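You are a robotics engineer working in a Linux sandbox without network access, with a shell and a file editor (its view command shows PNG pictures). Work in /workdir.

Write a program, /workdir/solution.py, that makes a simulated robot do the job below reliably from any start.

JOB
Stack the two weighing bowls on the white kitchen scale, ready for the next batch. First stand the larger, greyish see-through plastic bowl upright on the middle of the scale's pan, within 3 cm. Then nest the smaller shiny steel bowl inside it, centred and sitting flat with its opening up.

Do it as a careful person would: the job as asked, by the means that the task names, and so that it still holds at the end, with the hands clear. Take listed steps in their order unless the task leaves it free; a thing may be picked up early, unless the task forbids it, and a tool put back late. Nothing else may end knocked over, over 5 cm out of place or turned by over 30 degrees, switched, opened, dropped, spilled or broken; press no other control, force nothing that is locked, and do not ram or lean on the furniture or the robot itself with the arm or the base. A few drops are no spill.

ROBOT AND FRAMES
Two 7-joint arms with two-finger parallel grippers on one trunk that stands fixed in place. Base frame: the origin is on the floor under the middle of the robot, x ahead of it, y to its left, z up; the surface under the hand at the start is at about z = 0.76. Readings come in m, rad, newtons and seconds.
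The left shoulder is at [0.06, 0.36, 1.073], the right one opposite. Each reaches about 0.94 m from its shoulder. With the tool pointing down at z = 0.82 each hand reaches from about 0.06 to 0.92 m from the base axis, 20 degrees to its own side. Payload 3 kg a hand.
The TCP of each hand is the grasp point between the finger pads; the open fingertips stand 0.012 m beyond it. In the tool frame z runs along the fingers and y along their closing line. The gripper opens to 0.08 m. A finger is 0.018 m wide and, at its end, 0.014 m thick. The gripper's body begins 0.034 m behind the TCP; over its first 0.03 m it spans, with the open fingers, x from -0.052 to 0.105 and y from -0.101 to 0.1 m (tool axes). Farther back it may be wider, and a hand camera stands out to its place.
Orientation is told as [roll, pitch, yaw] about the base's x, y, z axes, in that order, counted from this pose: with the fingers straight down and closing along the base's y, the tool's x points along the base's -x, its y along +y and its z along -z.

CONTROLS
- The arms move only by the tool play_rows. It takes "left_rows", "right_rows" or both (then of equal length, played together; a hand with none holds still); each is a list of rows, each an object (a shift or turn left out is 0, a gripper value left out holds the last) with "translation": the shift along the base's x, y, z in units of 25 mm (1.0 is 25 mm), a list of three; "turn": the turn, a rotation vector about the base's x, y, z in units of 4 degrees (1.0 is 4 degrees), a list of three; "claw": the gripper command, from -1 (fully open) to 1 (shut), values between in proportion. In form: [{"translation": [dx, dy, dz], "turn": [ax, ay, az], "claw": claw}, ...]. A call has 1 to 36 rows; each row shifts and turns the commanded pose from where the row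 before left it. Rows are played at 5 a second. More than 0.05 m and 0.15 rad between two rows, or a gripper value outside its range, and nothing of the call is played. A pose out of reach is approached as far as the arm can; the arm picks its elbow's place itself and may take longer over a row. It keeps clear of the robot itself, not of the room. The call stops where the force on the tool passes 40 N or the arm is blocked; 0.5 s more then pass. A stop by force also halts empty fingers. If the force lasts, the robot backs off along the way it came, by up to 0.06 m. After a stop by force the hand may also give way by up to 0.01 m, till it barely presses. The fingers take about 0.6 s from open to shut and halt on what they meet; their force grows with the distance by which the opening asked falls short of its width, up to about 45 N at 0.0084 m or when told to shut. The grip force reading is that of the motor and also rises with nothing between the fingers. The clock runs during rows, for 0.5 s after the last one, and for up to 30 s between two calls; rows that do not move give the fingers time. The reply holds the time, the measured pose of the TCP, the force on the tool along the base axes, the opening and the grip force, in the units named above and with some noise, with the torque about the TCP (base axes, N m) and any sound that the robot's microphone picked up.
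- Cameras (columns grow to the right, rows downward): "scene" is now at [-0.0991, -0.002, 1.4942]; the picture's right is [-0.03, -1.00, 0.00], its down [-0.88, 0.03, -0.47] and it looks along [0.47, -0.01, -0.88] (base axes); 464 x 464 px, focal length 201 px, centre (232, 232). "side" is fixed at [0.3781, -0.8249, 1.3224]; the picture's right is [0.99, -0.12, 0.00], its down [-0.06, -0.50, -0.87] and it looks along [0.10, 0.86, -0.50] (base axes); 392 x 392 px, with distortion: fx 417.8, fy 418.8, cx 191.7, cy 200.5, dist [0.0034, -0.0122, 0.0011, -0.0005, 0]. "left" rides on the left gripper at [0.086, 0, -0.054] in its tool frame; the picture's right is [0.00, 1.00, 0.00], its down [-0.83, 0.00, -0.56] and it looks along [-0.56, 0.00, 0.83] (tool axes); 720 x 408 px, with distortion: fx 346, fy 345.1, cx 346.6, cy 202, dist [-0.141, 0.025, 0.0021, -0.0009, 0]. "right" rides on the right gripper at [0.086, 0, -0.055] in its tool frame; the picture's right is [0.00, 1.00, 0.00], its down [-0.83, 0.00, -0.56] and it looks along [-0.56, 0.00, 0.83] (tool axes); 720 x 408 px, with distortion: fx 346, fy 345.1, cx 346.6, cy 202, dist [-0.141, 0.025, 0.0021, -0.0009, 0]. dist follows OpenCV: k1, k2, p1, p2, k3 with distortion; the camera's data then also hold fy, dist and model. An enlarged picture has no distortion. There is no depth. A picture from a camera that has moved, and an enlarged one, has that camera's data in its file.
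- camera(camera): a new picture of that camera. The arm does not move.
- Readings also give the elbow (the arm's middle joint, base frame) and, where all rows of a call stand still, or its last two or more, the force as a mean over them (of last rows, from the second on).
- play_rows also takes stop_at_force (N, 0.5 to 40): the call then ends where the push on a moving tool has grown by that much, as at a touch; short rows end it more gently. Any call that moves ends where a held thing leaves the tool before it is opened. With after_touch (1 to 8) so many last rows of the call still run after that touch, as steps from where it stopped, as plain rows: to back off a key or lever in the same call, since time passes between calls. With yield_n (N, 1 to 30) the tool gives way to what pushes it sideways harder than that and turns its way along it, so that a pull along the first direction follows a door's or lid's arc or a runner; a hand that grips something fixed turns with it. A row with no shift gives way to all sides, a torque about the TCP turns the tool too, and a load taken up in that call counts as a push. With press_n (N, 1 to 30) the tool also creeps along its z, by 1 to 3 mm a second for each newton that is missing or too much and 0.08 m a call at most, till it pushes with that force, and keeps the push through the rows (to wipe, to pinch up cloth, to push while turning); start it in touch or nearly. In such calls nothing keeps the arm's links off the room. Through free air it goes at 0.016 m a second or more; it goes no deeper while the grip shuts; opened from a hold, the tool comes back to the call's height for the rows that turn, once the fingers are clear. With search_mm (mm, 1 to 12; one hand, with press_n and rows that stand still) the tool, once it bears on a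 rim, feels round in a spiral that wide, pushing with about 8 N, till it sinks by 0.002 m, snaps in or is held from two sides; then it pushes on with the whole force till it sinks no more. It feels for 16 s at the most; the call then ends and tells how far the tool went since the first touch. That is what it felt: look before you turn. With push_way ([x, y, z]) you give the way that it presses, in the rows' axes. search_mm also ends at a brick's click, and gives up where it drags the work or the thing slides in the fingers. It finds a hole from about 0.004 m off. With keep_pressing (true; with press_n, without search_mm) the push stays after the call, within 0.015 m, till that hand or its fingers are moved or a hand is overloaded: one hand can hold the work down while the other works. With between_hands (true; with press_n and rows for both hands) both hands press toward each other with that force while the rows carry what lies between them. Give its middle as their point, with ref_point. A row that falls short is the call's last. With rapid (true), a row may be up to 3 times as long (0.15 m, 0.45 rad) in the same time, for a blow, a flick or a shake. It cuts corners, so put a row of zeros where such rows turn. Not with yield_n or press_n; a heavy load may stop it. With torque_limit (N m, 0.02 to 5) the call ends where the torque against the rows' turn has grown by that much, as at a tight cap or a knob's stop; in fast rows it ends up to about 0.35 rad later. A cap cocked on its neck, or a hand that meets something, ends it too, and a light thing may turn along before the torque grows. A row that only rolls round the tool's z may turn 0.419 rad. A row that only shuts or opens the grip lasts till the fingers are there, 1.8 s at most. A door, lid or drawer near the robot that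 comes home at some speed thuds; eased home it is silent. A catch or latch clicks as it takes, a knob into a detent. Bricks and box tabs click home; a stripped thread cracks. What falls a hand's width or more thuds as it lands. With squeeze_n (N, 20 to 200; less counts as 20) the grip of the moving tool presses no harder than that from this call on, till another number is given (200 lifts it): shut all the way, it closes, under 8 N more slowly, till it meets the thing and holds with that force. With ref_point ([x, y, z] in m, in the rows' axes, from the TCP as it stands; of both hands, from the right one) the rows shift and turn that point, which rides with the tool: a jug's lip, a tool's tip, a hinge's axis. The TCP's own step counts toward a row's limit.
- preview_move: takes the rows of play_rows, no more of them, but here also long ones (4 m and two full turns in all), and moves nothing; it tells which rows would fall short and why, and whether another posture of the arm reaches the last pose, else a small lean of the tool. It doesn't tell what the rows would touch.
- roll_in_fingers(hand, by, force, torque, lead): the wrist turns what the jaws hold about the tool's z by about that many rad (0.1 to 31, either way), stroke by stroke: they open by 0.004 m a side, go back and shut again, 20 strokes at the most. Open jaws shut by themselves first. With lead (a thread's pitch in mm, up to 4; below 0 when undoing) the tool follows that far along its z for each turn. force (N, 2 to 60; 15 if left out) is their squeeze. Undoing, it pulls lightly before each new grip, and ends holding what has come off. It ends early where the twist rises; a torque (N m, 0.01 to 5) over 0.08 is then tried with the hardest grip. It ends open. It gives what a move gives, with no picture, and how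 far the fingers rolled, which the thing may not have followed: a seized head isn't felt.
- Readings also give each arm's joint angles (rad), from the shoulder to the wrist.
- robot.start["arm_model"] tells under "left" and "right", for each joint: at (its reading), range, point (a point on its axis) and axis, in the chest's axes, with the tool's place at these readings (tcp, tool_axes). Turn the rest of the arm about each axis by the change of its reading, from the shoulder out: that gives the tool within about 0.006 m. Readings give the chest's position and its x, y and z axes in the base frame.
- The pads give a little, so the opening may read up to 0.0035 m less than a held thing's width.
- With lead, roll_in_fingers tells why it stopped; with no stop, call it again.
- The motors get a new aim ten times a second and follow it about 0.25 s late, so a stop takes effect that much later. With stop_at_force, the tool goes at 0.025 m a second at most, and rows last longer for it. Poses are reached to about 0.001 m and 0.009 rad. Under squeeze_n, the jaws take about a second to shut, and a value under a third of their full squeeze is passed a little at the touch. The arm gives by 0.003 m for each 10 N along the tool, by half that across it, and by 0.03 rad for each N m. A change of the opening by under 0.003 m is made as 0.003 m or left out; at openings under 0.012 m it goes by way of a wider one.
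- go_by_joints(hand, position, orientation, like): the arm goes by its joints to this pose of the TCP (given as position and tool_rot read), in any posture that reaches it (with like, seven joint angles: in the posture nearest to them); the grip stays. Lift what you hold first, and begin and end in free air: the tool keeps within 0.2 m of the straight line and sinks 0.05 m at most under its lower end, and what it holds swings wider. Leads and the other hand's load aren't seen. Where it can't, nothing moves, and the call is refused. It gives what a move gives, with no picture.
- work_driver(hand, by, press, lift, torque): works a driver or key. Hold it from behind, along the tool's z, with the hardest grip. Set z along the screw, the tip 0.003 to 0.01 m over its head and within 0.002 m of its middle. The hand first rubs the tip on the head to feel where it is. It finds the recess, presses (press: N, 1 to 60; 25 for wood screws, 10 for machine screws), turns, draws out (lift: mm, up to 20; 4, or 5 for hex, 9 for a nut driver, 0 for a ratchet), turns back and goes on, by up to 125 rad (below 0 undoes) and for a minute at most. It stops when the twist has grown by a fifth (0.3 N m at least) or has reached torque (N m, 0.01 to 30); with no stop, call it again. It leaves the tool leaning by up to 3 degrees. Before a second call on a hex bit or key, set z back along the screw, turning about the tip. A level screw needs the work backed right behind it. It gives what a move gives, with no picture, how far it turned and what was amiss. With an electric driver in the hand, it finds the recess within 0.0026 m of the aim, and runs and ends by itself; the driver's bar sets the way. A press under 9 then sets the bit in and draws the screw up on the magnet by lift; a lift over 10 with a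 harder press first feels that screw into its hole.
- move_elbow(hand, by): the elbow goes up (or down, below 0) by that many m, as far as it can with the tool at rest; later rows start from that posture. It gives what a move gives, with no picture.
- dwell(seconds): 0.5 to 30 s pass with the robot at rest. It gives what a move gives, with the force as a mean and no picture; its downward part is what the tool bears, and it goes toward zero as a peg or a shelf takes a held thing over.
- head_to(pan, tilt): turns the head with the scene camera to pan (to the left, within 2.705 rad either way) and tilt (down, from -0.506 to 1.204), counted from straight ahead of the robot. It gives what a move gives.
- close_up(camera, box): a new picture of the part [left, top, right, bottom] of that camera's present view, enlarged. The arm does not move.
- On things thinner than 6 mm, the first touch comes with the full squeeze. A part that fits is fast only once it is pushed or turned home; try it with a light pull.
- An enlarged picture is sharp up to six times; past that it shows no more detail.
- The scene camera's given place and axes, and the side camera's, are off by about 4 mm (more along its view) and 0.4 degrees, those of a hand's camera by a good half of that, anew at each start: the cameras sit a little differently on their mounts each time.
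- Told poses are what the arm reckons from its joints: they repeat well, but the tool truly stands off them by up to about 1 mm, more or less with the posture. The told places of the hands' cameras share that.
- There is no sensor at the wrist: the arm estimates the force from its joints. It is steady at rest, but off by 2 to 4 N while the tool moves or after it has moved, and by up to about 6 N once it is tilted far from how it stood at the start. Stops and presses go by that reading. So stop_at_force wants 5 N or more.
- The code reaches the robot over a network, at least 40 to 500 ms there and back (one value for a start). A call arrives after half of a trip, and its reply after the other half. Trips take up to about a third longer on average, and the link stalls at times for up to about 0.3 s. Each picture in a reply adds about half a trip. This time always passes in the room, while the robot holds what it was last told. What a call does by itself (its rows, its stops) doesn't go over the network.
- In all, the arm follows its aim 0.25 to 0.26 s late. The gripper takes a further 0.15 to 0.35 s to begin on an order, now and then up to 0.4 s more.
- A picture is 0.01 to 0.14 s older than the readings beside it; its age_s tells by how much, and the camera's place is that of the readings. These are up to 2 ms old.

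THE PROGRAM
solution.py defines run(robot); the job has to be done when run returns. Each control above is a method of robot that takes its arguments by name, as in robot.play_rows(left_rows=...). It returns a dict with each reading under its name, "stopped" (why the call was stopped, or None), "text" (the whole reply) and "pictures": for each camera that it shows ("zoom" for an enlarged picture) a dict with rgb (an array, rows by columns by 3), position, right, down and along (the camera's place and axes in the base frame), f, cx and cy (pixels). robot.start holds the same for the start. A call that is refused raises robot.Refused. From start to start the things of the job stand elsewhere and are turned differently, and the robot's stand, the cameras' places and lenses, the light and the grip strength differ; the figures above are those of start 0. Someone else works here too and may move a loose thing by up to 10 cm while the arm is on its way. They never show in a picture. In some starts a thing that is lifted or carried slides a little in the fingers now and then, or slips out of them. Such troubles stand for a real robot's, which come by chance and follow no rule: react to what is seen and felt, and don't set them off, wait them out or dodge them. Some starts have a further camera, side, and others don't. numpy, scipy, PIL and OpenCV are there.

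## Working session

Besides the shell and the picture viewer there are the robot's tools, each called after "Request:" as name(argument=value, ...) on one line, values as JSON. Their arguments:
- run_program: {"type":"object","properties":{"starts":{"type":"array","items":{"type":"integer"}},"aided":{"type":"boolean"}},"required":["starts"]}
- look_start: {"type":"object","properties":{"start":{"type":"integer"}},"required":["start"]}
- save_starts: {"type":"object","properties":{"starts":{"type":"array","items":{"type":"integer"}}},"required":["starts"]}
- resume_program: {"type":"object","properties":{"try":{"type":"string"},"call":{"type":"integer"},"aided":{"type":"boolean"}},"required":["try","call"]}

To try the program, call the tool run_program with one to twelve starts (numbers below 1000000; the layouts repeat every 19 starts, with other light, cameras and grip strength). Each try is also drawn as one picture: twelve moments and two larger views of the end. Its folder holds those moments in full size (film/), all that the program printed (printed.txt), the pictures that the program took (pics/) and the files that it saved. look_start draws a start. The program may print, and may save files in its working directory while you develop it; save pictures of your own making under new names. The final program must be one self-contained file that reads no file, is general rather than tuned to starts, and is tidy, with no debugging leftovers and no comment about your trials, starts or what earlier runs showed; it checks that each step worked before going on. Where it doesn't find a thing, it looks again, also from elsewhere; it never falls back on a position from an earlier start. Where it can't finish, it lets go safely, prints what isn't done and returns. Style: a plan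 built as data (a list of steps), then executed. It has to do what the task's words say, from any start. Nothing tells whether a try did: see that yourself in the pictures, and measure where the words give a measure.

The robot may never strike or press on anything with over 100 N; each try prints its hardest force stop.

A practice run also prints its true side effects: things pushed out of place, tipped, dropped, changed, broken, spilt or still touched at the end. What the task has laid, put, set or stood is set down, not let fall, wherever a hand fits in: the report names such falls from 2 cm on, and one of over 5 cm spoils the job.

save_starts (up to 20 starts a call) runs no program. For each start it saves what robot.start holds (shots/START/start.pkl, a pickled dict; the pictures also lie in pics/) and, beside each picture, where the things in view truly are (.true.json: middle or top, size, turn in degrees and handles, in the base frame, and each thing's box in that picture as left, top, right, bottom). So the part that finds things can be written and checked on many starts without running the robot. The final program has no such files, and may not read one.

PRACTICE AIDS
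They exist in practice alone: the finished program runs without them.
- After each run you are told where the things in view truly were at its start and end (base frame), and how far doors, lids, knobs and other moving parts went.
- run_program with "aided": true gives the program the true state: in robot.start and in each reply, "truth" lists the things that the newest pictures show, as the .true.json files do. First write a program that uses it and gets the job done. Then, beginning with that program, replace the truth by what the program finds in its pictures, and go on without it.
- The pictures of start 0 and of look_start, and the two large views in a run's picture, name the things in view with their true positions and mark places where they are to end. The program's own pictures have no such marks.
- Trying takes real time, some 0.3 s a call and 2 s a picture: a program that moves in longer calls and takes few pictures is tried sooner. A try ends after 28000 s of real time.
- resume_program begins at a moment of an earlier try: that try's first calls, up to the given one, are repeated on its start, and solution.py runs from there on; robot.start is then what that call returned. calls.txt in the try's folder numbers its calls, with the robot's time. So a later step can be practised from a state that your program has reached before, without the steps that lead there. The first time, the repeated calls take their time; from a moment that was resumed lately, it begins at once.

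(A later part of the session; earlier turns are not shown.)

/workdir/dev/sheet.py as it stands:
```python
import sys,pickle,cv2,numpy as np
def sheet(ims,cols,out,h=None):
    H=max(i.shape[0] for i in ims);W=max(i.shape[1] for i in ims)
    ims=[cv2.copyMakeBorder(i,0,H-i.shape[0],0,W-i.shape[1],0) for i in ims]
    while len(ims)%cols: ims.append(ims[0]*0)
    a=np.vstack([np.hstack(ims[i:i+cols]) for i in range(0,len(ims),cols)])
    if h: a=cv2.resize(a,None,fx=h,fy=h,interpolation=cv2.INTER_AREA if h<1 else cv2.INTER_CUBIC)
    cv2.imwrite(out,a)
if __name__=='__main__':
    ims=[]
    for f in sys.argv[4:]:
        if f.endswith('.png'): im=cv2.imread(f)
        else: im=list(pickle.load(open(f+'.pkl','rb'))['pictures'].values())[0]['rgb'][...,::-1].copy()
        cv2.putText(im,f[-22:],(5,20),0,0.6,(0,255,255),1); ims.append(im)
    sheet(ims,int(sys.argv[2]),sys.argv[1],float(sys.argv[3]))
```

```bash
cd /workdir; grep -E '^## (MOVED|DROPPED)' runs/006_start*/printed.txt | cut -c1-200; for s in 5 3 4 7; do echo == $s; grep -E '^ *#' runs/006_start$s/printed.txt | sed -e "s/'//g; s/plastl/P/; s/plastt/Pt/; s/steell/S/; s/steelt/St/; s/pann: \[[^]]*\], //" | cut -c1-150 | awk -v s=$s 's==5 || /MOVED|hover|near|survey/'; done
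```

```text
runs/006_start14/printed.txt:## MOVED plastic bowl [ 0.045 -0.052  0.   ]
runs/006_start3/printed.txt:## MOVED plastic bowl [0.017 0.089 0.   ]
runs/006_start4/printed.txt:## MOVED plastic bowl [-0.042 -0.043  0.   ]
runs/006_start4/printed.txt:## MOVED plastic bowl [-0.012 -0.013  0.   ]
runs/006_start5/printed.txt:## DROPPED steel bowl
runs/006_start7/printed.txt:## MOVED plastic bowl [ 0.062 -0.002  0.   ]
== 5
  # survey 4.0 {P: [0.335, -0.12, 0.76], Pt: 0, S: [0.412, 0.24, 0.76], St: 0} tcp [0.3999, -0.1997, 1.0699] 0.08
  # survey 4.0 {P: [0.335, -0.12, 0.76], Pt: 0, S: [0.412, 0.24, 0.76], St: 0} tcp [0.3993, 0.3601, 1.0702] 0.08
  # scale 6.9 {P: [0.335, -0.12, 0.76], Pt: 0, S: [0.412, 0.24, 0.76], St: 0} tcp [0.568, -0.3002, 1.0285] 0.08
## hand right yaw 0
  # hover_p 12.2 {P: [0.335, -0.12, 0.76], Pt: 0, S: [0.412, 0.24, 0.76], St: 0} tcp [0.3345, -0.2363, 0.9262] 0.036
  # near_p 14.1 {P: [0.335, -0.12, 0.76], Pt: 0, S: [0.412, 0.24, 0.76], St: 0} tcp [0.3355, -0.2084, 0.8465] 0.036
  # in_p 16.9 {P: [0.335, -0.12, 0.76], Pt: 0, S: [0.412, 0.24, 0.76], St: 0} tcp [0.335, -0.1976, 0.813] 0.036
  # held_p 20.4 {P: [0.332, -0.122, 0.794], Pt: 1, S: [0.412, 0.24, 0.76], St: 0} tcp [0.3347, -0.1986, 0.8477] 0.0026
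  # over_p 24.6 {P: [0.665, -0.3, 0.794], Pt: 1, S: [0.412, 0.24, 0.76], St: 0} tcp [0.6414, -0.373, 0.8471] 0.0026
  # down_p 26.9 {P: [0.665, -0.299, 0.779], Pt: 1, S: [0.412, 0.24, 0.76], St: 0} tcp [0.6409, -0.3727, 0.8309] 0.0026
  # check_p 32.7 {P: [0.665, -0.299, 0.778], Pt: 0, S: [0.412, 0.24, 0.76], St: 0} tcp [0.6277, -0.4081, 0.9425] 0.08
## hand right yaw 0
  # hover_s 38.3 {P: [0.665, -0.299, 0.778], Pt: 0, S: [0.412, 0.24, 0.76], St: 0} tcp [0.4118, 0.1482, 0.923] 0.0362
  # near_s 40.2 {P: [0.665, -0.299, 0.778], Pt: 0, S: [0.412, 0.24, 0.76], St: 0} tcp [0.4125, 0.1726, 0.8424] 0.0362
  # in_s 43.0 {P: [0.665, -0.299, 0.778], Pt: 0, S: [0.412, 0.24, 0.76], St: 0} tcp [0.4119, 0.182, 0.8087] 0.0362
  # held_s 46.3 {P: [0.665, -0.299, 0.778], Pt: 0, S: [0.405, 0.244, 0.76], St: 0} tcp [0.4116, 0.1816, 0.843] 0.0
## DROPPED steel bowl
  # dropped_s 46.3 {P: [0.665, -0.299, 0.778], Pt: 0, S: [0.405, 0.244, 0.76], St: 0} tcp [0.4116, 0.1816, 0.843] 0.0
  # dropped_s 50.4 {P: [0.665, -0.299, 0.778], Pt: 0, S: [0.405, 0.244, 0.76], St: 0} tcp [0.4112, 0.1812, 0.9426] 0.0
## hand right yaw 0
  # hover_s 53.6 {P: [0.665, -0.299, 0.778], Pt: 0, S: [0.405, 0.244, 0.76], St: 0} tcp [0.4054, 0.1523, 0.9239] 0.036
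  # near_s 55.5 {P: [0.665, -0.299, 0.778], Pt: 0, S: [0.405, 0.244, 0.76], St: 0} tcp [0.4054, 0.1757, 0.8421] 0.036
  # in_s 58.4 {P: [0.665, -0.299, 0.778], Pt: 0, S: [0.405, 0.244, 0.76], St: 0} tcp [0.4047, 0.1864, 0.8083] 0.036
  # held_s 62.0 {P: [0.665, -0.299, 0.778], Pt: 0, S: [0.406, 0.244, 0.794], St: 0} tcp [0.4046, 0.1865, 0.8436] 0.0026
  # held_s 66.5 {P: [0.665, -0.299, 0.778], Pt: 0, S: [0.585, -0.117, 0.79], St: 1} tcp [0.5646, -0.1702, 0.8443] 0.0023
  # high_s 68.4 {P: [0.665, -0.299, 0.778], Pt: 0, S: [0.585, -0.116, 0.844], St: 1} tcp [0.5641, -0.1708, 0.9005] 0.0023
  # over_s 71.2 {P: [0.665, -0.299, 0.778], Pt: 0, S: [0.666, -0.299, 0.846], St: 1} tcp [0.6443, -0.3538, 0.9022] 0.0023
  # low_s 73.3 {P: [0.665, -0.299, 0.778], Pt: 0, S: [0.666, -0.298, 0.792], St: 1} tcp [0.6452, -0.3528, 0.8481] 0.0023
  # down_s 75.5 {P: [0.665, -0.299, 0.778], Pt: 0, S: [0.667, -0.298, 0.786], St: 1} tcp [0.6459, -0.3533, 0.8409] 0.0023
  # check_s 80.0 {P: [0.664, -0.301, 0.778], Pt: 0, S: [0.666, -0.299, 0.785], St: 0} tcp [0.6337, -0.3862, 0.9565] 0.08
== 3
  # survey 4.0 {P: [0.401, -0.115, 0.76], Pt: 0, S: [0.481, 0.166, 0.76], St: 0} tcp [0.4003, -0.2005, 1.0696] 0.0801
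  # survey 4.0 {P: [0.401, -0.115, 0.76], Pt: 0, S: [0.481, 0.166, 0.76], St: 0} tcp [0.3997, 0.3595, 1.0699] 0.0801
  # hover_p 10.4 {P: [0.401, -0.115, 0.76], Pt: 0, S: [0.481, 0.166, 0.76], St: 0} tcp [0.4006, -0.23, 0.9265] 0.036
  # near_p 11.8 {P: [0.418, -0.026, 0.76], Pt: 0, S: [0.481, 0.166, 0.76], St: 0} tcp [0.4007, -0.2045, 0.8464] 0.036
## MOVED plastic bowl [0.017 0.089 0.   ]
  # near_p 13.4 {P: [0.418, -0.025, 0.76], Pt: 0, S: [0.481, 0.166, 0.76], St: 0} tcp [0.4185, -0.115, 0.8465] 0.036
  # hover_s 32.4 {P: [0.72, -0.203, 0.778], Pt: 0, S: [0.481, 0.166, 0.76], St: 0} tcp [0.4799, 0.0741, 0.9229] 0.0363
  # near_s 33.8 {P: [0.72, -0.203, 0.778], Pt: 0, S: [0.481, 0.166, 0.76], St: 0} tcp [0.4817, 0.0983, 0.8437] 0.0363
== 4
  # survey 3.2 {P: [0.386, -0.055, 0.76], Pt: 0, S: [0.374, 0.373, 0.76], St: 0} tcp [0.4006, -0.1993, 1.0699] 0.0799
  # survey 3.2 {P: [0.386, -0.055, 0.76], Pt: 0, S: [0.374, 0.373, 0.76], St: 0} tcp [0.3999, 0.3608, 1.0703] 0.0799
  # hover_p 9.3 {P: [0.386, -0.055, 0.76], Pt: 0, S: [0.374, 0.373, 0.76], St: 0} tcp [0.385, -0.1711, 0.9262] 0.0358
  # near_p 10.6 {P: [0.344, -0.098, 0.76], Pt: 0, S: [0.374, 0.373, 0.76], St: 0} tcp [0.3859, -0.1437, 0.8462] 0.0358
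## MOVED plastic bowl [-0.042 -0.043  0.   ]
  # near_p 11.8 {P: [0.332, -0.111, 0.76], Pt: 0, S: [0.374, 0.373, 0.76], St: 0} tcp [0.3453, -0.1873, 0.8469] 0.0358
## MOVED plastic bowl [-0.012 -0.013  0.   ]
  # near_p 12.8 {P: [0.332, -0.111, 0.76], Pt: 0, S: [0.374, 0.373, 0.76], St: 0} tcp [0.3317, -0.1995, 0.8457] 0.0358
  # hover_s 32.9 {P: [0.673, -0.204, 0.778], Pt: 0, S: [0.374, 0.373, 0.76], St: 0} tcp [0.3732, 0.2813, 0.9235] 0.036
  # near_s 34.3 {P: [0.673, -0.204, 0.778], Pt: 0, S: [0.374, 0.373, 0.76], St: 0} tcp [0.3746, 0.305, 0.8439] 0.036
== 7
  # survey 3.8 {P: [0.438, -0.061, 0.76], Pt: 0, S: [0.436, 0.201, 0.76], St: 0} tcp [0.3997, -0.2001, 1.0704] 0.08
  # survey 3.8 {P: [0.438, -0.061, 0.76], Pt: 0, S: [0.436, 0.201, 0.76], St: 0} tcp [0.3993, 0.3597, 1.0701] 0.08
  # hover_p 11.5 {P: [0.438, -0.061, 0.76], Pt: 0, S: [0.436, 0.201, 0.76], St: 0} tcp [0.4377, -0.1766, 0.9266] 0.0364
  # near_p 13.1 {P: [0.5, -0.063, 0.76], Pt: 0, S: [0.436, 0.201, 0.76], St: 0} tcp [0.4386, -0.1512, 0.8467] 0.0364
## MOVED plastic bowl [ 0.062 -0.002  0.   ]
  # near_p 14.5 {P: [0.5, -0.063, 0.76], Pt: 0, S: [0.436, 0.201, 0.76], St: 0} tcp [0.5002, -0.152, 0.8463] 0.0364
  # hover_s 36.5 {P: [0.771, -0.353, 0.778], Pt: 0, S: [0.436, 0.201, 0.76], St: 0} tcp [0.4353, 0.1094, 0.9234] 0.036
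  # near_s 38.2 {P: [0.771, -0.353, 0.778], Pt: 0, S: [0.436, 0.201, 0.76], St: 0} tcp [0.4362, 0.1332, 0.8427] 0.036
```

```bash
cd /workdir; ls runs/006_start4/*.pkl | xargs -n1 basename | tr '\n' ' '; python3 dev/sheet.py dev/a.png 3 0.75 $(ls runs/006_start4/*.pkl | sed 's/.pkl//' | head -12); python3 dev/sheet.py dev/b.png 3 0.75 $(ls runs/006_start4/*.pkl | sed 's/.pkl//' | tail -n +13)
```

```text
01_survey.pkl 02_survey.pkl 03_scale.pkl 04_hover_p.pkl 05_near_p.pkl 06_near_p.pkl 07_near_p.pkl 08_in_p.pkl 09_held_p.pkl 10_over_p.pkl 11_down_p.pkl 12_check_p.pkl 13_hover_s.pkl 14_near_s.pkl 15_in_s.pkl 16_held_s.pkl 17_held_s.pkl 18_high_s.pkl 19_over_s.pkl 20_low_s.pkl 21_down_s.pkl 22_check_s.pkl 
```

View /workdir/dev/a.png

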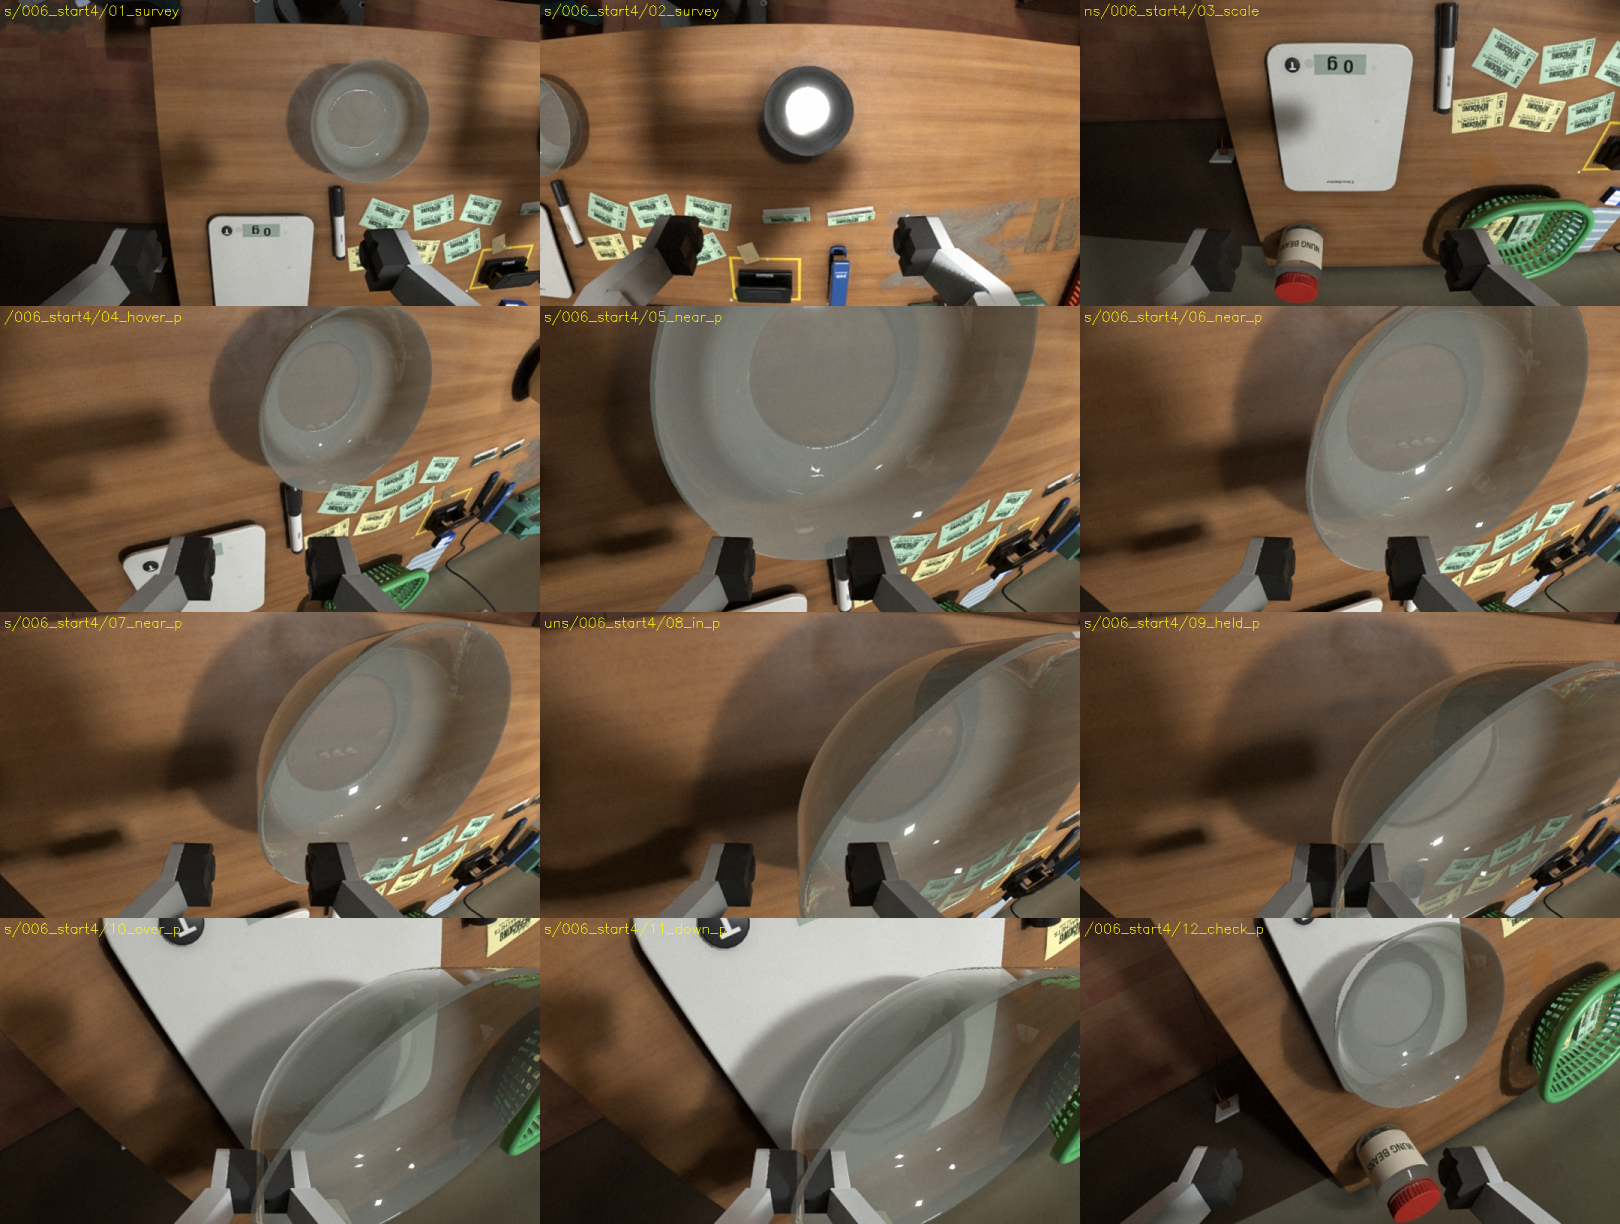

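View /workdir/dev/b.png

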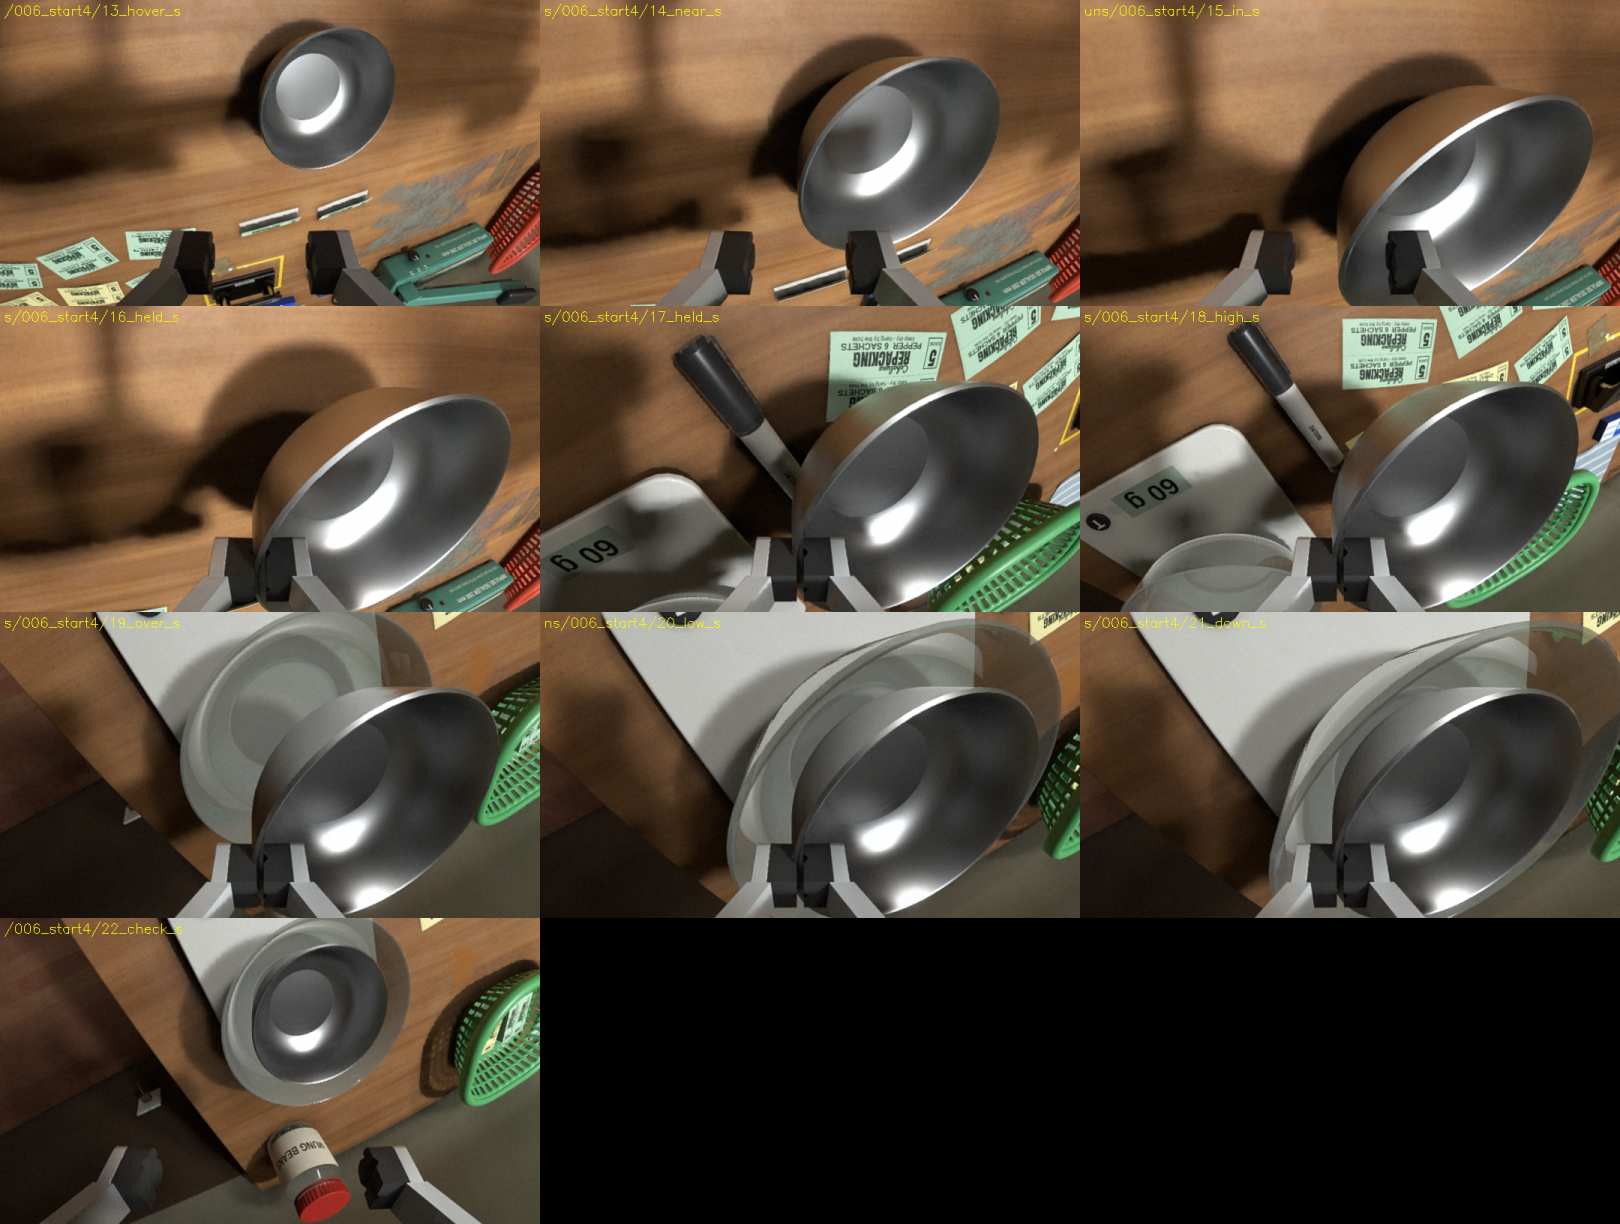

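```bash
cd /workdir; python3 - <<'E'
import pickle
d=pickle.load(open('runs/006_start4/19_over_s.pkl','rb'))
print([k for k in d]); 
for t in d['truth']:
    if 'bowl' in t['name'] or 'scale' in t['name']: print(t)
c=list(d['pictures'].items())[0]; print(c[0],{k:v for k,v in c[1].items() if k!='rgb'})
d=pickle.load(open('shots/3/start.pkl','rb')); print(list(d)); 
for n,c in d['pictures'].items(): print(n,c['rgb'].shape,{k:v for k,v in c.items() if k!='rgb'})
E
ls shots/3/pics; head -c 900 shots/3/pics/*scene.true.json
```

```text
['stopped', 'text', 'time', 'left_position', 'left_tool_rot', 'left_wrist_force', 'left_torque', 'left_grip_width', 'left_grasp_force', 'left_joint angles', 'left_elbow', 'right_position', 'right_tool_rot', 'right_wrist_force', 'right_torque', 'right_grip_width', 'right_grasp_force', 'right_joint angles', 'right_elbow', 'chest position', 'chest axes', 'head pan, tilt', 'truth', 'pictures', 'arm_model', "right joints allow a turn about the tool's z of", "left joints allow a turn about the tool's z of", 'taken', 'left_mean force', 'right_mean force', 'stopped in row 6 (right hand)']
{'name': 'plastic bowl', 'centre': [0.673, -0.204, 0.808], 'size': [0.164, 0.16, 0.061], 'yaw': 161.0, 'tilt': 0, 'foot_top_z': [0.778, 0.839]}
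{'name': 'kitchen scale pan', 'top': [0.668, -0.2, 0.778], 'size': [0.146, 0.14], 'yaw': -90.0}
{'name': 'steel bowl', 'centre': [0.672, -0.204, 0.875], 'size': [0.12, 0.117, 0.051], 'yaw': 4.0, 'tilt': 3, 'foot_top_z': [0.845, 0.906]}
{'name': 'kitchen scale', 'centre': [0.65, -0.2, 0.769], 'size': [0.17, 0.22, 0.018], 'yaw': -90.0, 'tilt': 0, 'foot_top_z': [0.76, 0.778]}
{'name': 'kitchen scale tare button', 'centre': [0.564, -0.255, 0.779], 'handles': [[0.564, -0.255, 0.781]], 'moves': 'slides', 'axis': [0.0, 0.0, -1.0], 'now': -0.0, 'shut_open': [0.0, 0.002]}
right {'position': array([ 0.5665, -0.2428,  0.9535]), 'right': array([0.331 , 0.8997, 0.2845]), 'down': array([ 0.7171, -0.4358,  0.544 ]), 'along': array([ 0.6135,  0.024 , -0.7893]), 'f': 346.0, 'cx': 346.6, 'cy': 202.0, 'fy': 345.1, 'dist': array([-0.141 ,  0.025 ,  0.0021, -0.0009,  0.    ]), 'model': 'radial', 'age_s': 0.043}
['stopped', 'text', 'time', 'left_position', 'left_tool_rot', 'left_wrist_force', 'left_torque', 'left_grip_width', 'left_grasp_force', 'left_joint angles', 'left_elbow', 'right_position', 'right_tool_rot', 'right_wrist_force', 'right_torque', 'right_grip_width', 'right_grasp_force', 'right_joint angles', 'right_elbow', 'chest position', 'chest axes', 'head pan, tilt', 'pictures', 'arm_model']
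scene (464, 464, 3) {'position': array([-0.0853, -0.0045,  1.5107]), 'right': array([-0.0575, -0.9983,  0.    ]), 'down': array([-0.7523,  0.0434, -0.6574]), 'along': array([ 0.6563, -0.0378, -0.7536]), 'f': 214.0, 'cx': 232.0, 'cy': 232.0, 'age_s': 0.076}
right (408, 720, 3) {'position': array([ 0.4333, -0.3392,  1.1192]), 'right': array([-1.3e-03,  1.0e+00,  5.0e-04]), 'down': array([8.269e-01, 7.000e-04, 5.623e-01]), 'along': array([ 0.5623,  0.0012, -0.8269]), 'f': 346.0, 'cx': 346.6, 'cy': 202.0, 'fy': 345.1, 'dist': array([-0.141 ,  0.025 ,  0.0021, -0.0009,  0.    ]), 'model': 'radial', 'age_s': 0.072}
left (408, 720, 3) {'position': array([0.5342, 0.1127, 1.0882]), 'right': array([1.0e-04, 1.0e+00, 1.2e-03]), 'down': array([ 8.283e-01, -7.000e-04,  5.603e-01]), 'along': array([ 0.5603,  0.0009, -0.8283]), 'f': 346.0, 'cx': 346.6, 'cy': 202.0, 'fy': 345.1, 'dist': array([-0.141 ,  0.025 ,  0.0021, -0.0009,  0.    ]), 'model': 'radial', 'age_s': 0.1}
side (392, 392, 3) {'position': array([ 0.1629, -1.1613,  1.1822]), 'right': array([ 0.9664, -0.257 ,  0.    ]), 'down': array([-0.0533, -0.2006, -0.9782]), 'along': array([ 0.2514,  0.9454, -0.2075]), 'f': 534.3, 'cx': 191.7, 'cy': 200.5, 'fy': 535.6, 'dist': array([ 0.0034, -0.0122,  0.0011, -0.0005,  0.    ]), 'model': 'radial', 'age_s': 0.08}
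000_left.json
000_left.png
000_left.true.json
000_right.json
000_right.png
000_right.true.json
000_scene.json
000_scene.png
000_scene.true.json
000_side.json
000_side.png
000_side.true.json
{"time_s": 0.0, "things": [{"name": "plastic bowl", "centre": [0.401, -0.115, 0.79], "size": [0.164, 0.16, 0.061], "yaw": -43.0, "tilt": 0, "foot_top_z": [0.76, 0.821], "box": [231, 236, 273, 272]}, {"name": "kitchen scale pan", "top": [0.718, -0.2, 0.778], "size": [0.146, 0.14], "yaw": -90.0}, {"name": "steel bowl", "centre": [0.481, 0.166, 0.785], "size": [0.12, 0.117, 0.051], "yaw": 152.0, "tilt": 0, "foot_top_z": [0.76, 0.811], "box": [168, 230, 197, 256]}, {"name": "label card", "centre": [0.6, 0.105, 0.761], "corners": [[0.584, 0.061, 0.76], [0.635, 0.074, 0.76], [0.616, 0.149, 0.76], [0.565, 0.136, 0.76]], "top_z": 0.762, "own_corners": [[0.565, 0.136, 0.76], [0.584, 0.061, 0.76], [0.635, 0.074, 0.76], [0.616, 0.149, 0.76]], "lies_open": 1.0, "box": [190, 222, 209, 233]}, {"name": "label card", "centre": [0.68, 0.09, 0.762], "corners": [[0.702, 0.049, 0.76], [0.71, 0.126, 0.76], [
```

```bash
cd /workdir; python3 dev/sheet.py dev/a.png 4 0.6 $(for s in 1 3 5 6 7 8 9 10 11 12 14 4; do ls runs/006_start$s/*over_s.pkl | tail -1 | sed 's/.pkl//'; done) $(for s in 1 3 5 6 7 8 9 10; do ls runs/006_start$s/*check_p.pkl | tail -1 | sed 's/.pkl//'; done)
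```

```text
(no output)
```

View /workdir/dev/a.png

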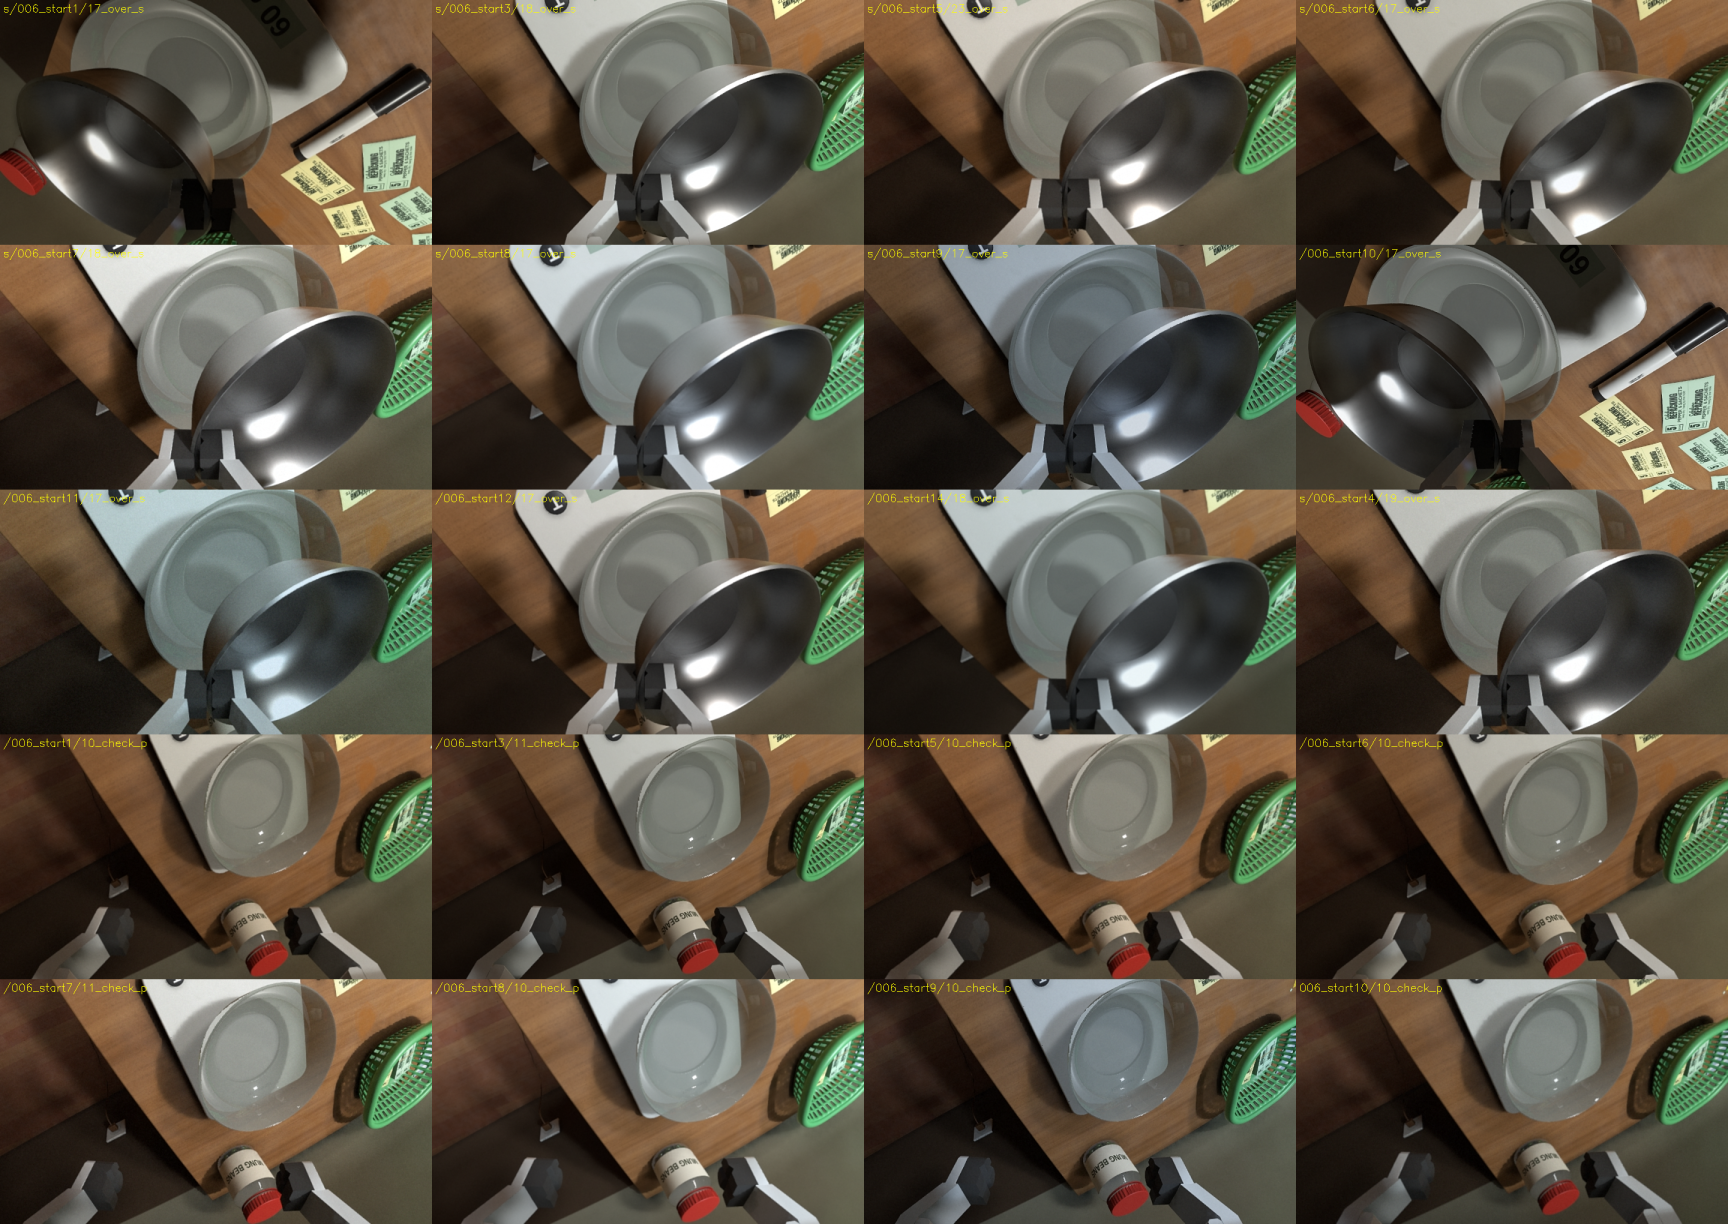

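```bash
mkdir -p /workdir/dev && cd /workdir && cat > dev/vis.py <<'E'
from dataclasses import dataclass
import cv2
import numpy as np
from scipy.spatial.transform import Rotation

TABLE = 0.76
UP = np.array([0.0, 0.0, 1.0])
DIRECTIONS = 16
P = dict(sig=1.0, tau=0.012, chroma=2.0, dark=10.0, power=4, local=0.5, lsig=4.0)

def frame(position=(0, 0, 0), roll=0.0, pitch=0.0, yaw=0.0):
    pose = np.eye(4)
    pose[:3, :3] = Rotation.from_euler('xyz', [roll, pitch, yaw], degrees=True).as_matrix()
    pose[:3, 3] = position
    return pose

def carry(pose, points):
    return np.asarray(points) @ pose[:3, :3].T + pose[:3, 3]

def ring(radius, height, count=96):
    angle = np.linspace(0, 2 * np.pi, count, endpoint=False)
    return np.column_stack([radius * np.cos(angle), radius * np.sin(angle), np.full(count, height)])

@dataclass(frozen=True)
class Bowl:
    name: str
    profile: tuple
    lean: float
    depth: float
    @property
    def radius(self): return self.profile[0][0]
    @property
    def height(self): return self.profile[0][1]
    @property
    def outline(self): return ring(self.radius - 0.001, self.height)
    @property
    def body(self): return np.vstack([ring(r, h, 24) for r, h in self.profile])

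PLASTIC = Bowl('plastic bowl', ((0.082, 0.061), (0.078, 0.041), (0.072, 0.029), (0.062, 0.017), (0.04, 0.0)), 18.5, 0.008)
STEEL = Bowl('steel bowl', ((0.060, 0.051), (0.057, 0.035), (0.054, 0.023), (0.048, 0.015), (0.03, 0.0)), 16.5, 0.002)

class View:
    def __init__(self, picture):
        self.rgb = np.asarray(picture['rgb'])
        self.eye = np.asarray(picture['position'], float)
        self.axes = np.array([picture[k] for k in ('right', 'down', 'along')], float)
        self.focal = picture['f'], picture.get('fy', picture['f'])
        self.centre = picture['cx'], picture['cy']
        self.dist = picture.get('dist', np.zeros(5))
        self.clear = np.zeros(self.rgb.shape[:2], np.uint8)
        self.clear[3:-3, 3:-3] = 1
        self.log = np.log(cv2.GaussianBlur(self.rgb.astype(np.float32), (0, 0), P['sig']) + P['dark'])
        red, green, blue = cv2.split(self.log)
        energy, tensor = 0, 0
        for channel in ((red + green + blue) / 3, P['chroma'] * (blue - red) / 2, P['chroma'] * (2 * green - red - blue) / 3):
            slope = (cv2.Sobel(channel, -1, 1, 0) + 1j * cv2.Sobel(channel, -1, 0, 1)) / 8
            energy, tensor = energy + abs(slope) ** 2, tensor + slope ** 2
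        size = abs(tensor)
        strength = np.sqrt(size / (energy + P['local']*cv2.GaussianBlur(energy, (0, 0), P['lsig']) + P['tau'] ** 2))
        way = -tensor / (size + 1e-12)
        self.edges = np.stack([strength * np.maximum((way * np.exp(-2j * np.pi * k / DIRECTIONS)).real, 0) ** P['power']
                               for k in range(DIRECTIONS)]).astype(np.float32)
        self.widened = {}

    def project(self, points):
        x, y, z = np.moveaxis(((points - self.eye) @ self.axes.T).astype(np.float32), -1, 0)
        z = np.maximum(z, 1e-3)
        x, y = np.clip(x / z, -2, 2), np.clip(y / z, -2, 2)
        k1, k2, p1, p2, k3 = map(float, self.dist)
        r2 = x * x + y * y
        gain = 1 + r2 * (k1 + r2 * (k2 + r2 * k3))
        return (self.centre[0] + self.focal[0] * (x * gain + 2 * p1 * x * y + p2 * (r2 + 2 * x * x)),
                self.centre[1] + self.focal[1] * (y * gain + 2 * p2 * x * y + p1 * (r2 + 2 * y * y)))

    def pixels(self, u, v):
        rows, columns = self.clear.shape
        return np.clip(v + 0.5, 0, rows - 1).astype(int), np.clip(u + 0.5, 0, columns - 1).astype(int)

    def hide(self, points):
        hull = cv2.convexHull(np.column_stack(self.project(points)).astype(np.int32))
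        cv2.fillConvexPoly(self.clear, hull, 0)
        cv2.polylines(self.clear, [hull], True, 0, 7)

    def hide_fingers(self, tool, opening):
        for side in (-1, 1):
            self.hide(carry(tool, [(x, side * (opening / 2 + y), z) for x in (-0.01, 0.01)
                                   for y, z in ((0, 0.012), (0.014, 0.012), (0, -0.006), (0.018, -0.03), (0.04, -0.03))]))

    def support(self, outlines, slack):
        """Edge strength along closed outlines, and which of their points are in sight."""
        if slack not in self.widened:
            disc = cv2.getStructuringElement(cv2.MORPH_ELLIPSE, (2 * (slack // 2) + 1,) * 2)
            self.widened[slack] = np.stack([cv2.GaussianBlur(cv2.dilate(e, disc), (0, 0), 0.5 + slack / 3) for e in self.edges])
        u, v = self.project(outlines)
        angle = np.arctan2(np.roll(v, 1, -1) - np.roll(v, -1, -1), np.roll(u, 1, -1) - np.roll(u, -1, -1))
        direction = np.rint(angle * DIRECTIONS / np.pi).astype(int) % DIRECTIONS
        row, column = self.pixels(u, v)
        seen = self.clear[row, column]
        return self.widened[slack][direction, row, column] * seen, seen

    def scale_at(self, point):
        return self.focal[0] / max((point - self.eye) @ self.axes[2], 0.06)

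@dataclass
class Fit:
    pose: np.ndarray
    match: float
    seen: float

def refine(view, outline, pose, spread, about=None, slacks=(4, 4, 2, 2, 2, 0, 0, 0, 0, 0), count=300, prior=0.004):
    about = pose if about is None else about
    local = np.linalg.inv(about) @ pose
    points = carry(local, outline)
    random = np.random.default_rng(0)
    mean, covariance = np.zeros(6), np.eye(6)
    for slack in slacks:
        trials = random.multivariate_normal(mean, covariance, count)
        moves = trials * spread
        turned = points @ Rotation.from_rotvec(moves[:, 3:]).as_matrix().transpose(0, 2, 1)
        strength, seen = view.support(carry(about, turned + moves[:, None, :3]), slack)
        score = (strength.sum(1) + 0.3 * (1 - seen).sum(1)) / len(points) - prior * (trials ** 2).sum(1)
        best = trials[np.argsort(score)[-count // 8:]]
        covariance = 0.75 * np.cov(best.T) + 0.25 * covariance
        mean = best.mean(0)
    move = frame((mean * spread)[:3])
    move[:3, :3] = Rotation.from_rotvec((mean * spread)[3:]).as_matrix()
    pose = about @ move @ local
    strength, seen = view.support(carry(pose, outline), 2)
    return Fit(pose, strength.sum() / max(seen.sum(), 1), seen.mean())

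def search(view, outline, middle, reach, step=0.004, keep=4, least=0.45):
    x, y = np.meshgrid(*(np.arange(-r, r + step / 2, step) for r in reach))
    places = np.column_stack([x.ravel(), y.ravel(), np.zeros(x.size)]) + middle
    sparse = outline[::2]
    sight = view.clear[view.pixels(*view.project(places[:, None] + outline[::8]))].mean(1)
    places = places[sight >= least]
    if not len(places): return []
    slack = int(np.clip(round(step * np.median([view.scale_at(p + outline.mean(0)) for p in places[::50]]) / 2) * 2, 2, 12))
    strength, seen = view.support(places[:, None] + sparse, slack)
    score = (strength.sum(1) + 0.3 * (1 - seen).sum(1)) / len(sparse)
    found = []
    for _ in range(keep):
        best = np.argmax(score)
        if score[best] <= 0: break
        found.append((score[best], places[best]))
        score[np.linalg.norm(places - places[best], axis=1) < 0.012] = 0
    return found
E
cat > dev/data.py <<'E'
import glob,pickle,json,re,numpy as np
from scipy.spatial.transform import Rotation as Rot
def tool(d,h):
    T=np.eye(4); T[:3,:3]=Rot.from_euler('xyz',d[h+'_tool_rot']).as_matrix()@np.diag([-1.,1,-1]); T[:3,3]=d[h+'_position']; return T
def load(f):
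    d=pickle.load(open(f,'rb')); h,pic=list(d['pictures'].items())[0]
    return d,h,pic,{t['name']:t for t in d['truth']}
def files(pat,runs='runs/00[56]_start*'):
    return sorted(f for f in glob.glob(runs+'/*.pkl') if re.search(pat,f))
E
cat > dev/t1.py <<'E'
import sys,time; sys.path.insert(0,'dev')
from vis import *; import vis; from data import *
for a in sys.argv[2:]:
    k,v=a.split('='); vis.P[k]=float(v)
rows={}
for f in files(sys.argv[1]):
    d,h,pic,T=load(f); tag=f.split('/')[-1][3:-4]
    t0=time.time(); v=View(pic); v.hide_fingers(tool(d,h),d[h+'_grip_width'])
    for B in (PLASTIC,STEEL):
        if B.name not in T: continue
        if tag!='survey' and tag!='check_s' and tag[-1]!=B.name[0]: continue
        c=np.array(T[B.name]['centre']); z=T[B.name]['foot_top_z'][0]; c[2]=z
        vis_=v.support(B.outline+c,2)[1].mean()
        if vis_<0.5: continue
        if tag=='survey': mid,reach=np.array([0.5,0.1,z]),(0.35,0.7)
        else: mid,reach=c+[0.02,-0.03,0],(0.14,0.14)
        fits=[refine(v,B.outline,frame(p),np.array([.004,.004,.0015,0,0,0])) for s,p in search(v,B.outline,mid,reach)]
        good=[x for x in fits if np.linalg.norm((x.pose[:3,3]-c)[:2])<0.008]; bad=[x for x in fits if np.linalg.norm((x.pose[:3,3]-c)[:2])>=0.008]
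        g=max(good,key=lambda x:x.match) if good else None; b=max(bad,key=lambda x:x.match) if bad else None
        rows.setdefault((tag,B.name),[]).append([*(1000*(g.pose[:3,3]-c) if g else [99]*3),g.match if g else 0,b.match if b else 0,vis_,time.time()-t0])
        if not g or (b and b.match>g.match-0.08): print('  !',f,B.name,g and round(g.match,2),b and (round(b.match,2),round(b.seen,2),np.round(b.pose[:3,3]-c,3)))
for k,r in rows.items():
    r=np.array(r); print(k,len(r),'mean',r[:,:3].mean(0).round(1),'sd',r[:,:3].std(0).round(1),'max',abs(r[:,:3]).max(0).round(1),'match min/mean %.2f %.2f false max/mean %.2f %.2f seen %.2f t %.1f'%(r[:,3].min(),r[:,3].mean(),r[:,4].max(),r[:,4].mean(),r[:,5].min(),r[:,6].mean()))
E
python3 dev/t1.py 'survey|hover|near|check'
```

```text
  ! runs/006_start3/01_survey.pkl steel bowl None (np.float64(0.85), np.float64(1.0), array([-0.006, -0.006, -0.   ]))
  ! runs/006_start3/05_near_p.pkl plastic bowl None (np.float64(0.79), np.float64(0.94), array([-0.005, -0.02 , -0.005]))
  ! runs/006_start4/05_near_p.pkl plastic bowl None (np.float64(0.46), np.float64(0.75), array([0.047, 0.095, 0.002]))
  ! runs/006_start5/01_survey.pkl steel bowl None (np.float64(0.73), np.float64(1.0), array([-0.077, -0.372,  0.002]))
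  ! runs/006_start7/01_survey.pkl steel bowl None (np.float64(0.84), np.float64(1.0), array([ 0.001, -0.008,  0.   ]))
('survey', 'plastic bowl') 18 mean [-0.7 -1.3  1.5] sd [2. 3. 2.] max [3.4 6.4 6.7] match min/mean 0.80 0.86 false max/mean 0.58 0.50 seen 0.58 t 0.4
('survey', 'steel bowl') 17 mean [16.5 16.8 17.9] sd [38.2 38.1 37.5] max [99. 99. 99.] match min/mean 0.00 0.72 false max/mean 0.85 0.49 seen 0.52 t 0.5
('hover_p', 'plastic bowl') 13 mean [-1.  -2.2 -0.7] sd [1.8 2.2 2.6] max [4.  7.4 4.3] match min/mean 0.79 0.86 false max/mean 0.42 0.32 seen 0.91 t 0.3
('near_p', 'plastic bowl') 18 mean [10.1  9.1 10.4] sd [31.5 31.8 31.4] max [99. 99. 99.] match min/mean 0.00 0.74 false max/mean 0.79 0.43 seen 0.55 t 0.3
('check_p', 'plastic bowl') 13 mean [-1.1 -0.4 -1.3] sd [2.1 2.  2.6] max [3.7 5.6 5.4] match min/mean 0.78 0.82 false max/mean 0.44 0.39 seen 0.85 t 0.3
('hover_s', 'steel bowl') 14 mean [-2.1 -1.5 -0.1] sd [1.5 2.6 2.4] max [4.4 5.9 4.5] match min/mean 0.85 0.87 false max/mean 0.45 0.37 seen 1.00 t 0.3
('near_s', 'steel bowl') 14 mean [-2.  -1.5 -0.3] sd [1.4 2.6 2.7] max [4.3 6.2 5.2] match min/mean 0.81 0.86 false max/mean 0.53 0.41 seen 0.84 t 0.3
('check_s', 'plastic bowl') 13 mean [-1.1 -1.9  0.4] sd [1.5 1.8 2.5] max [3.  5.9 5. ] match min/mean 0.83 0.85 false max/mean 0.50 0.43 seen 0.88 t 0.3
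('check_s', 'steel bowl') 13 mean [-0.8 -1.8  0.2] sd [1.7 1.8 2.7] max [4.3 6.  5. ] match min/mean 0.80 0.83 false max/mean 0.65 0.59 seen 1.00 t 0.4
```

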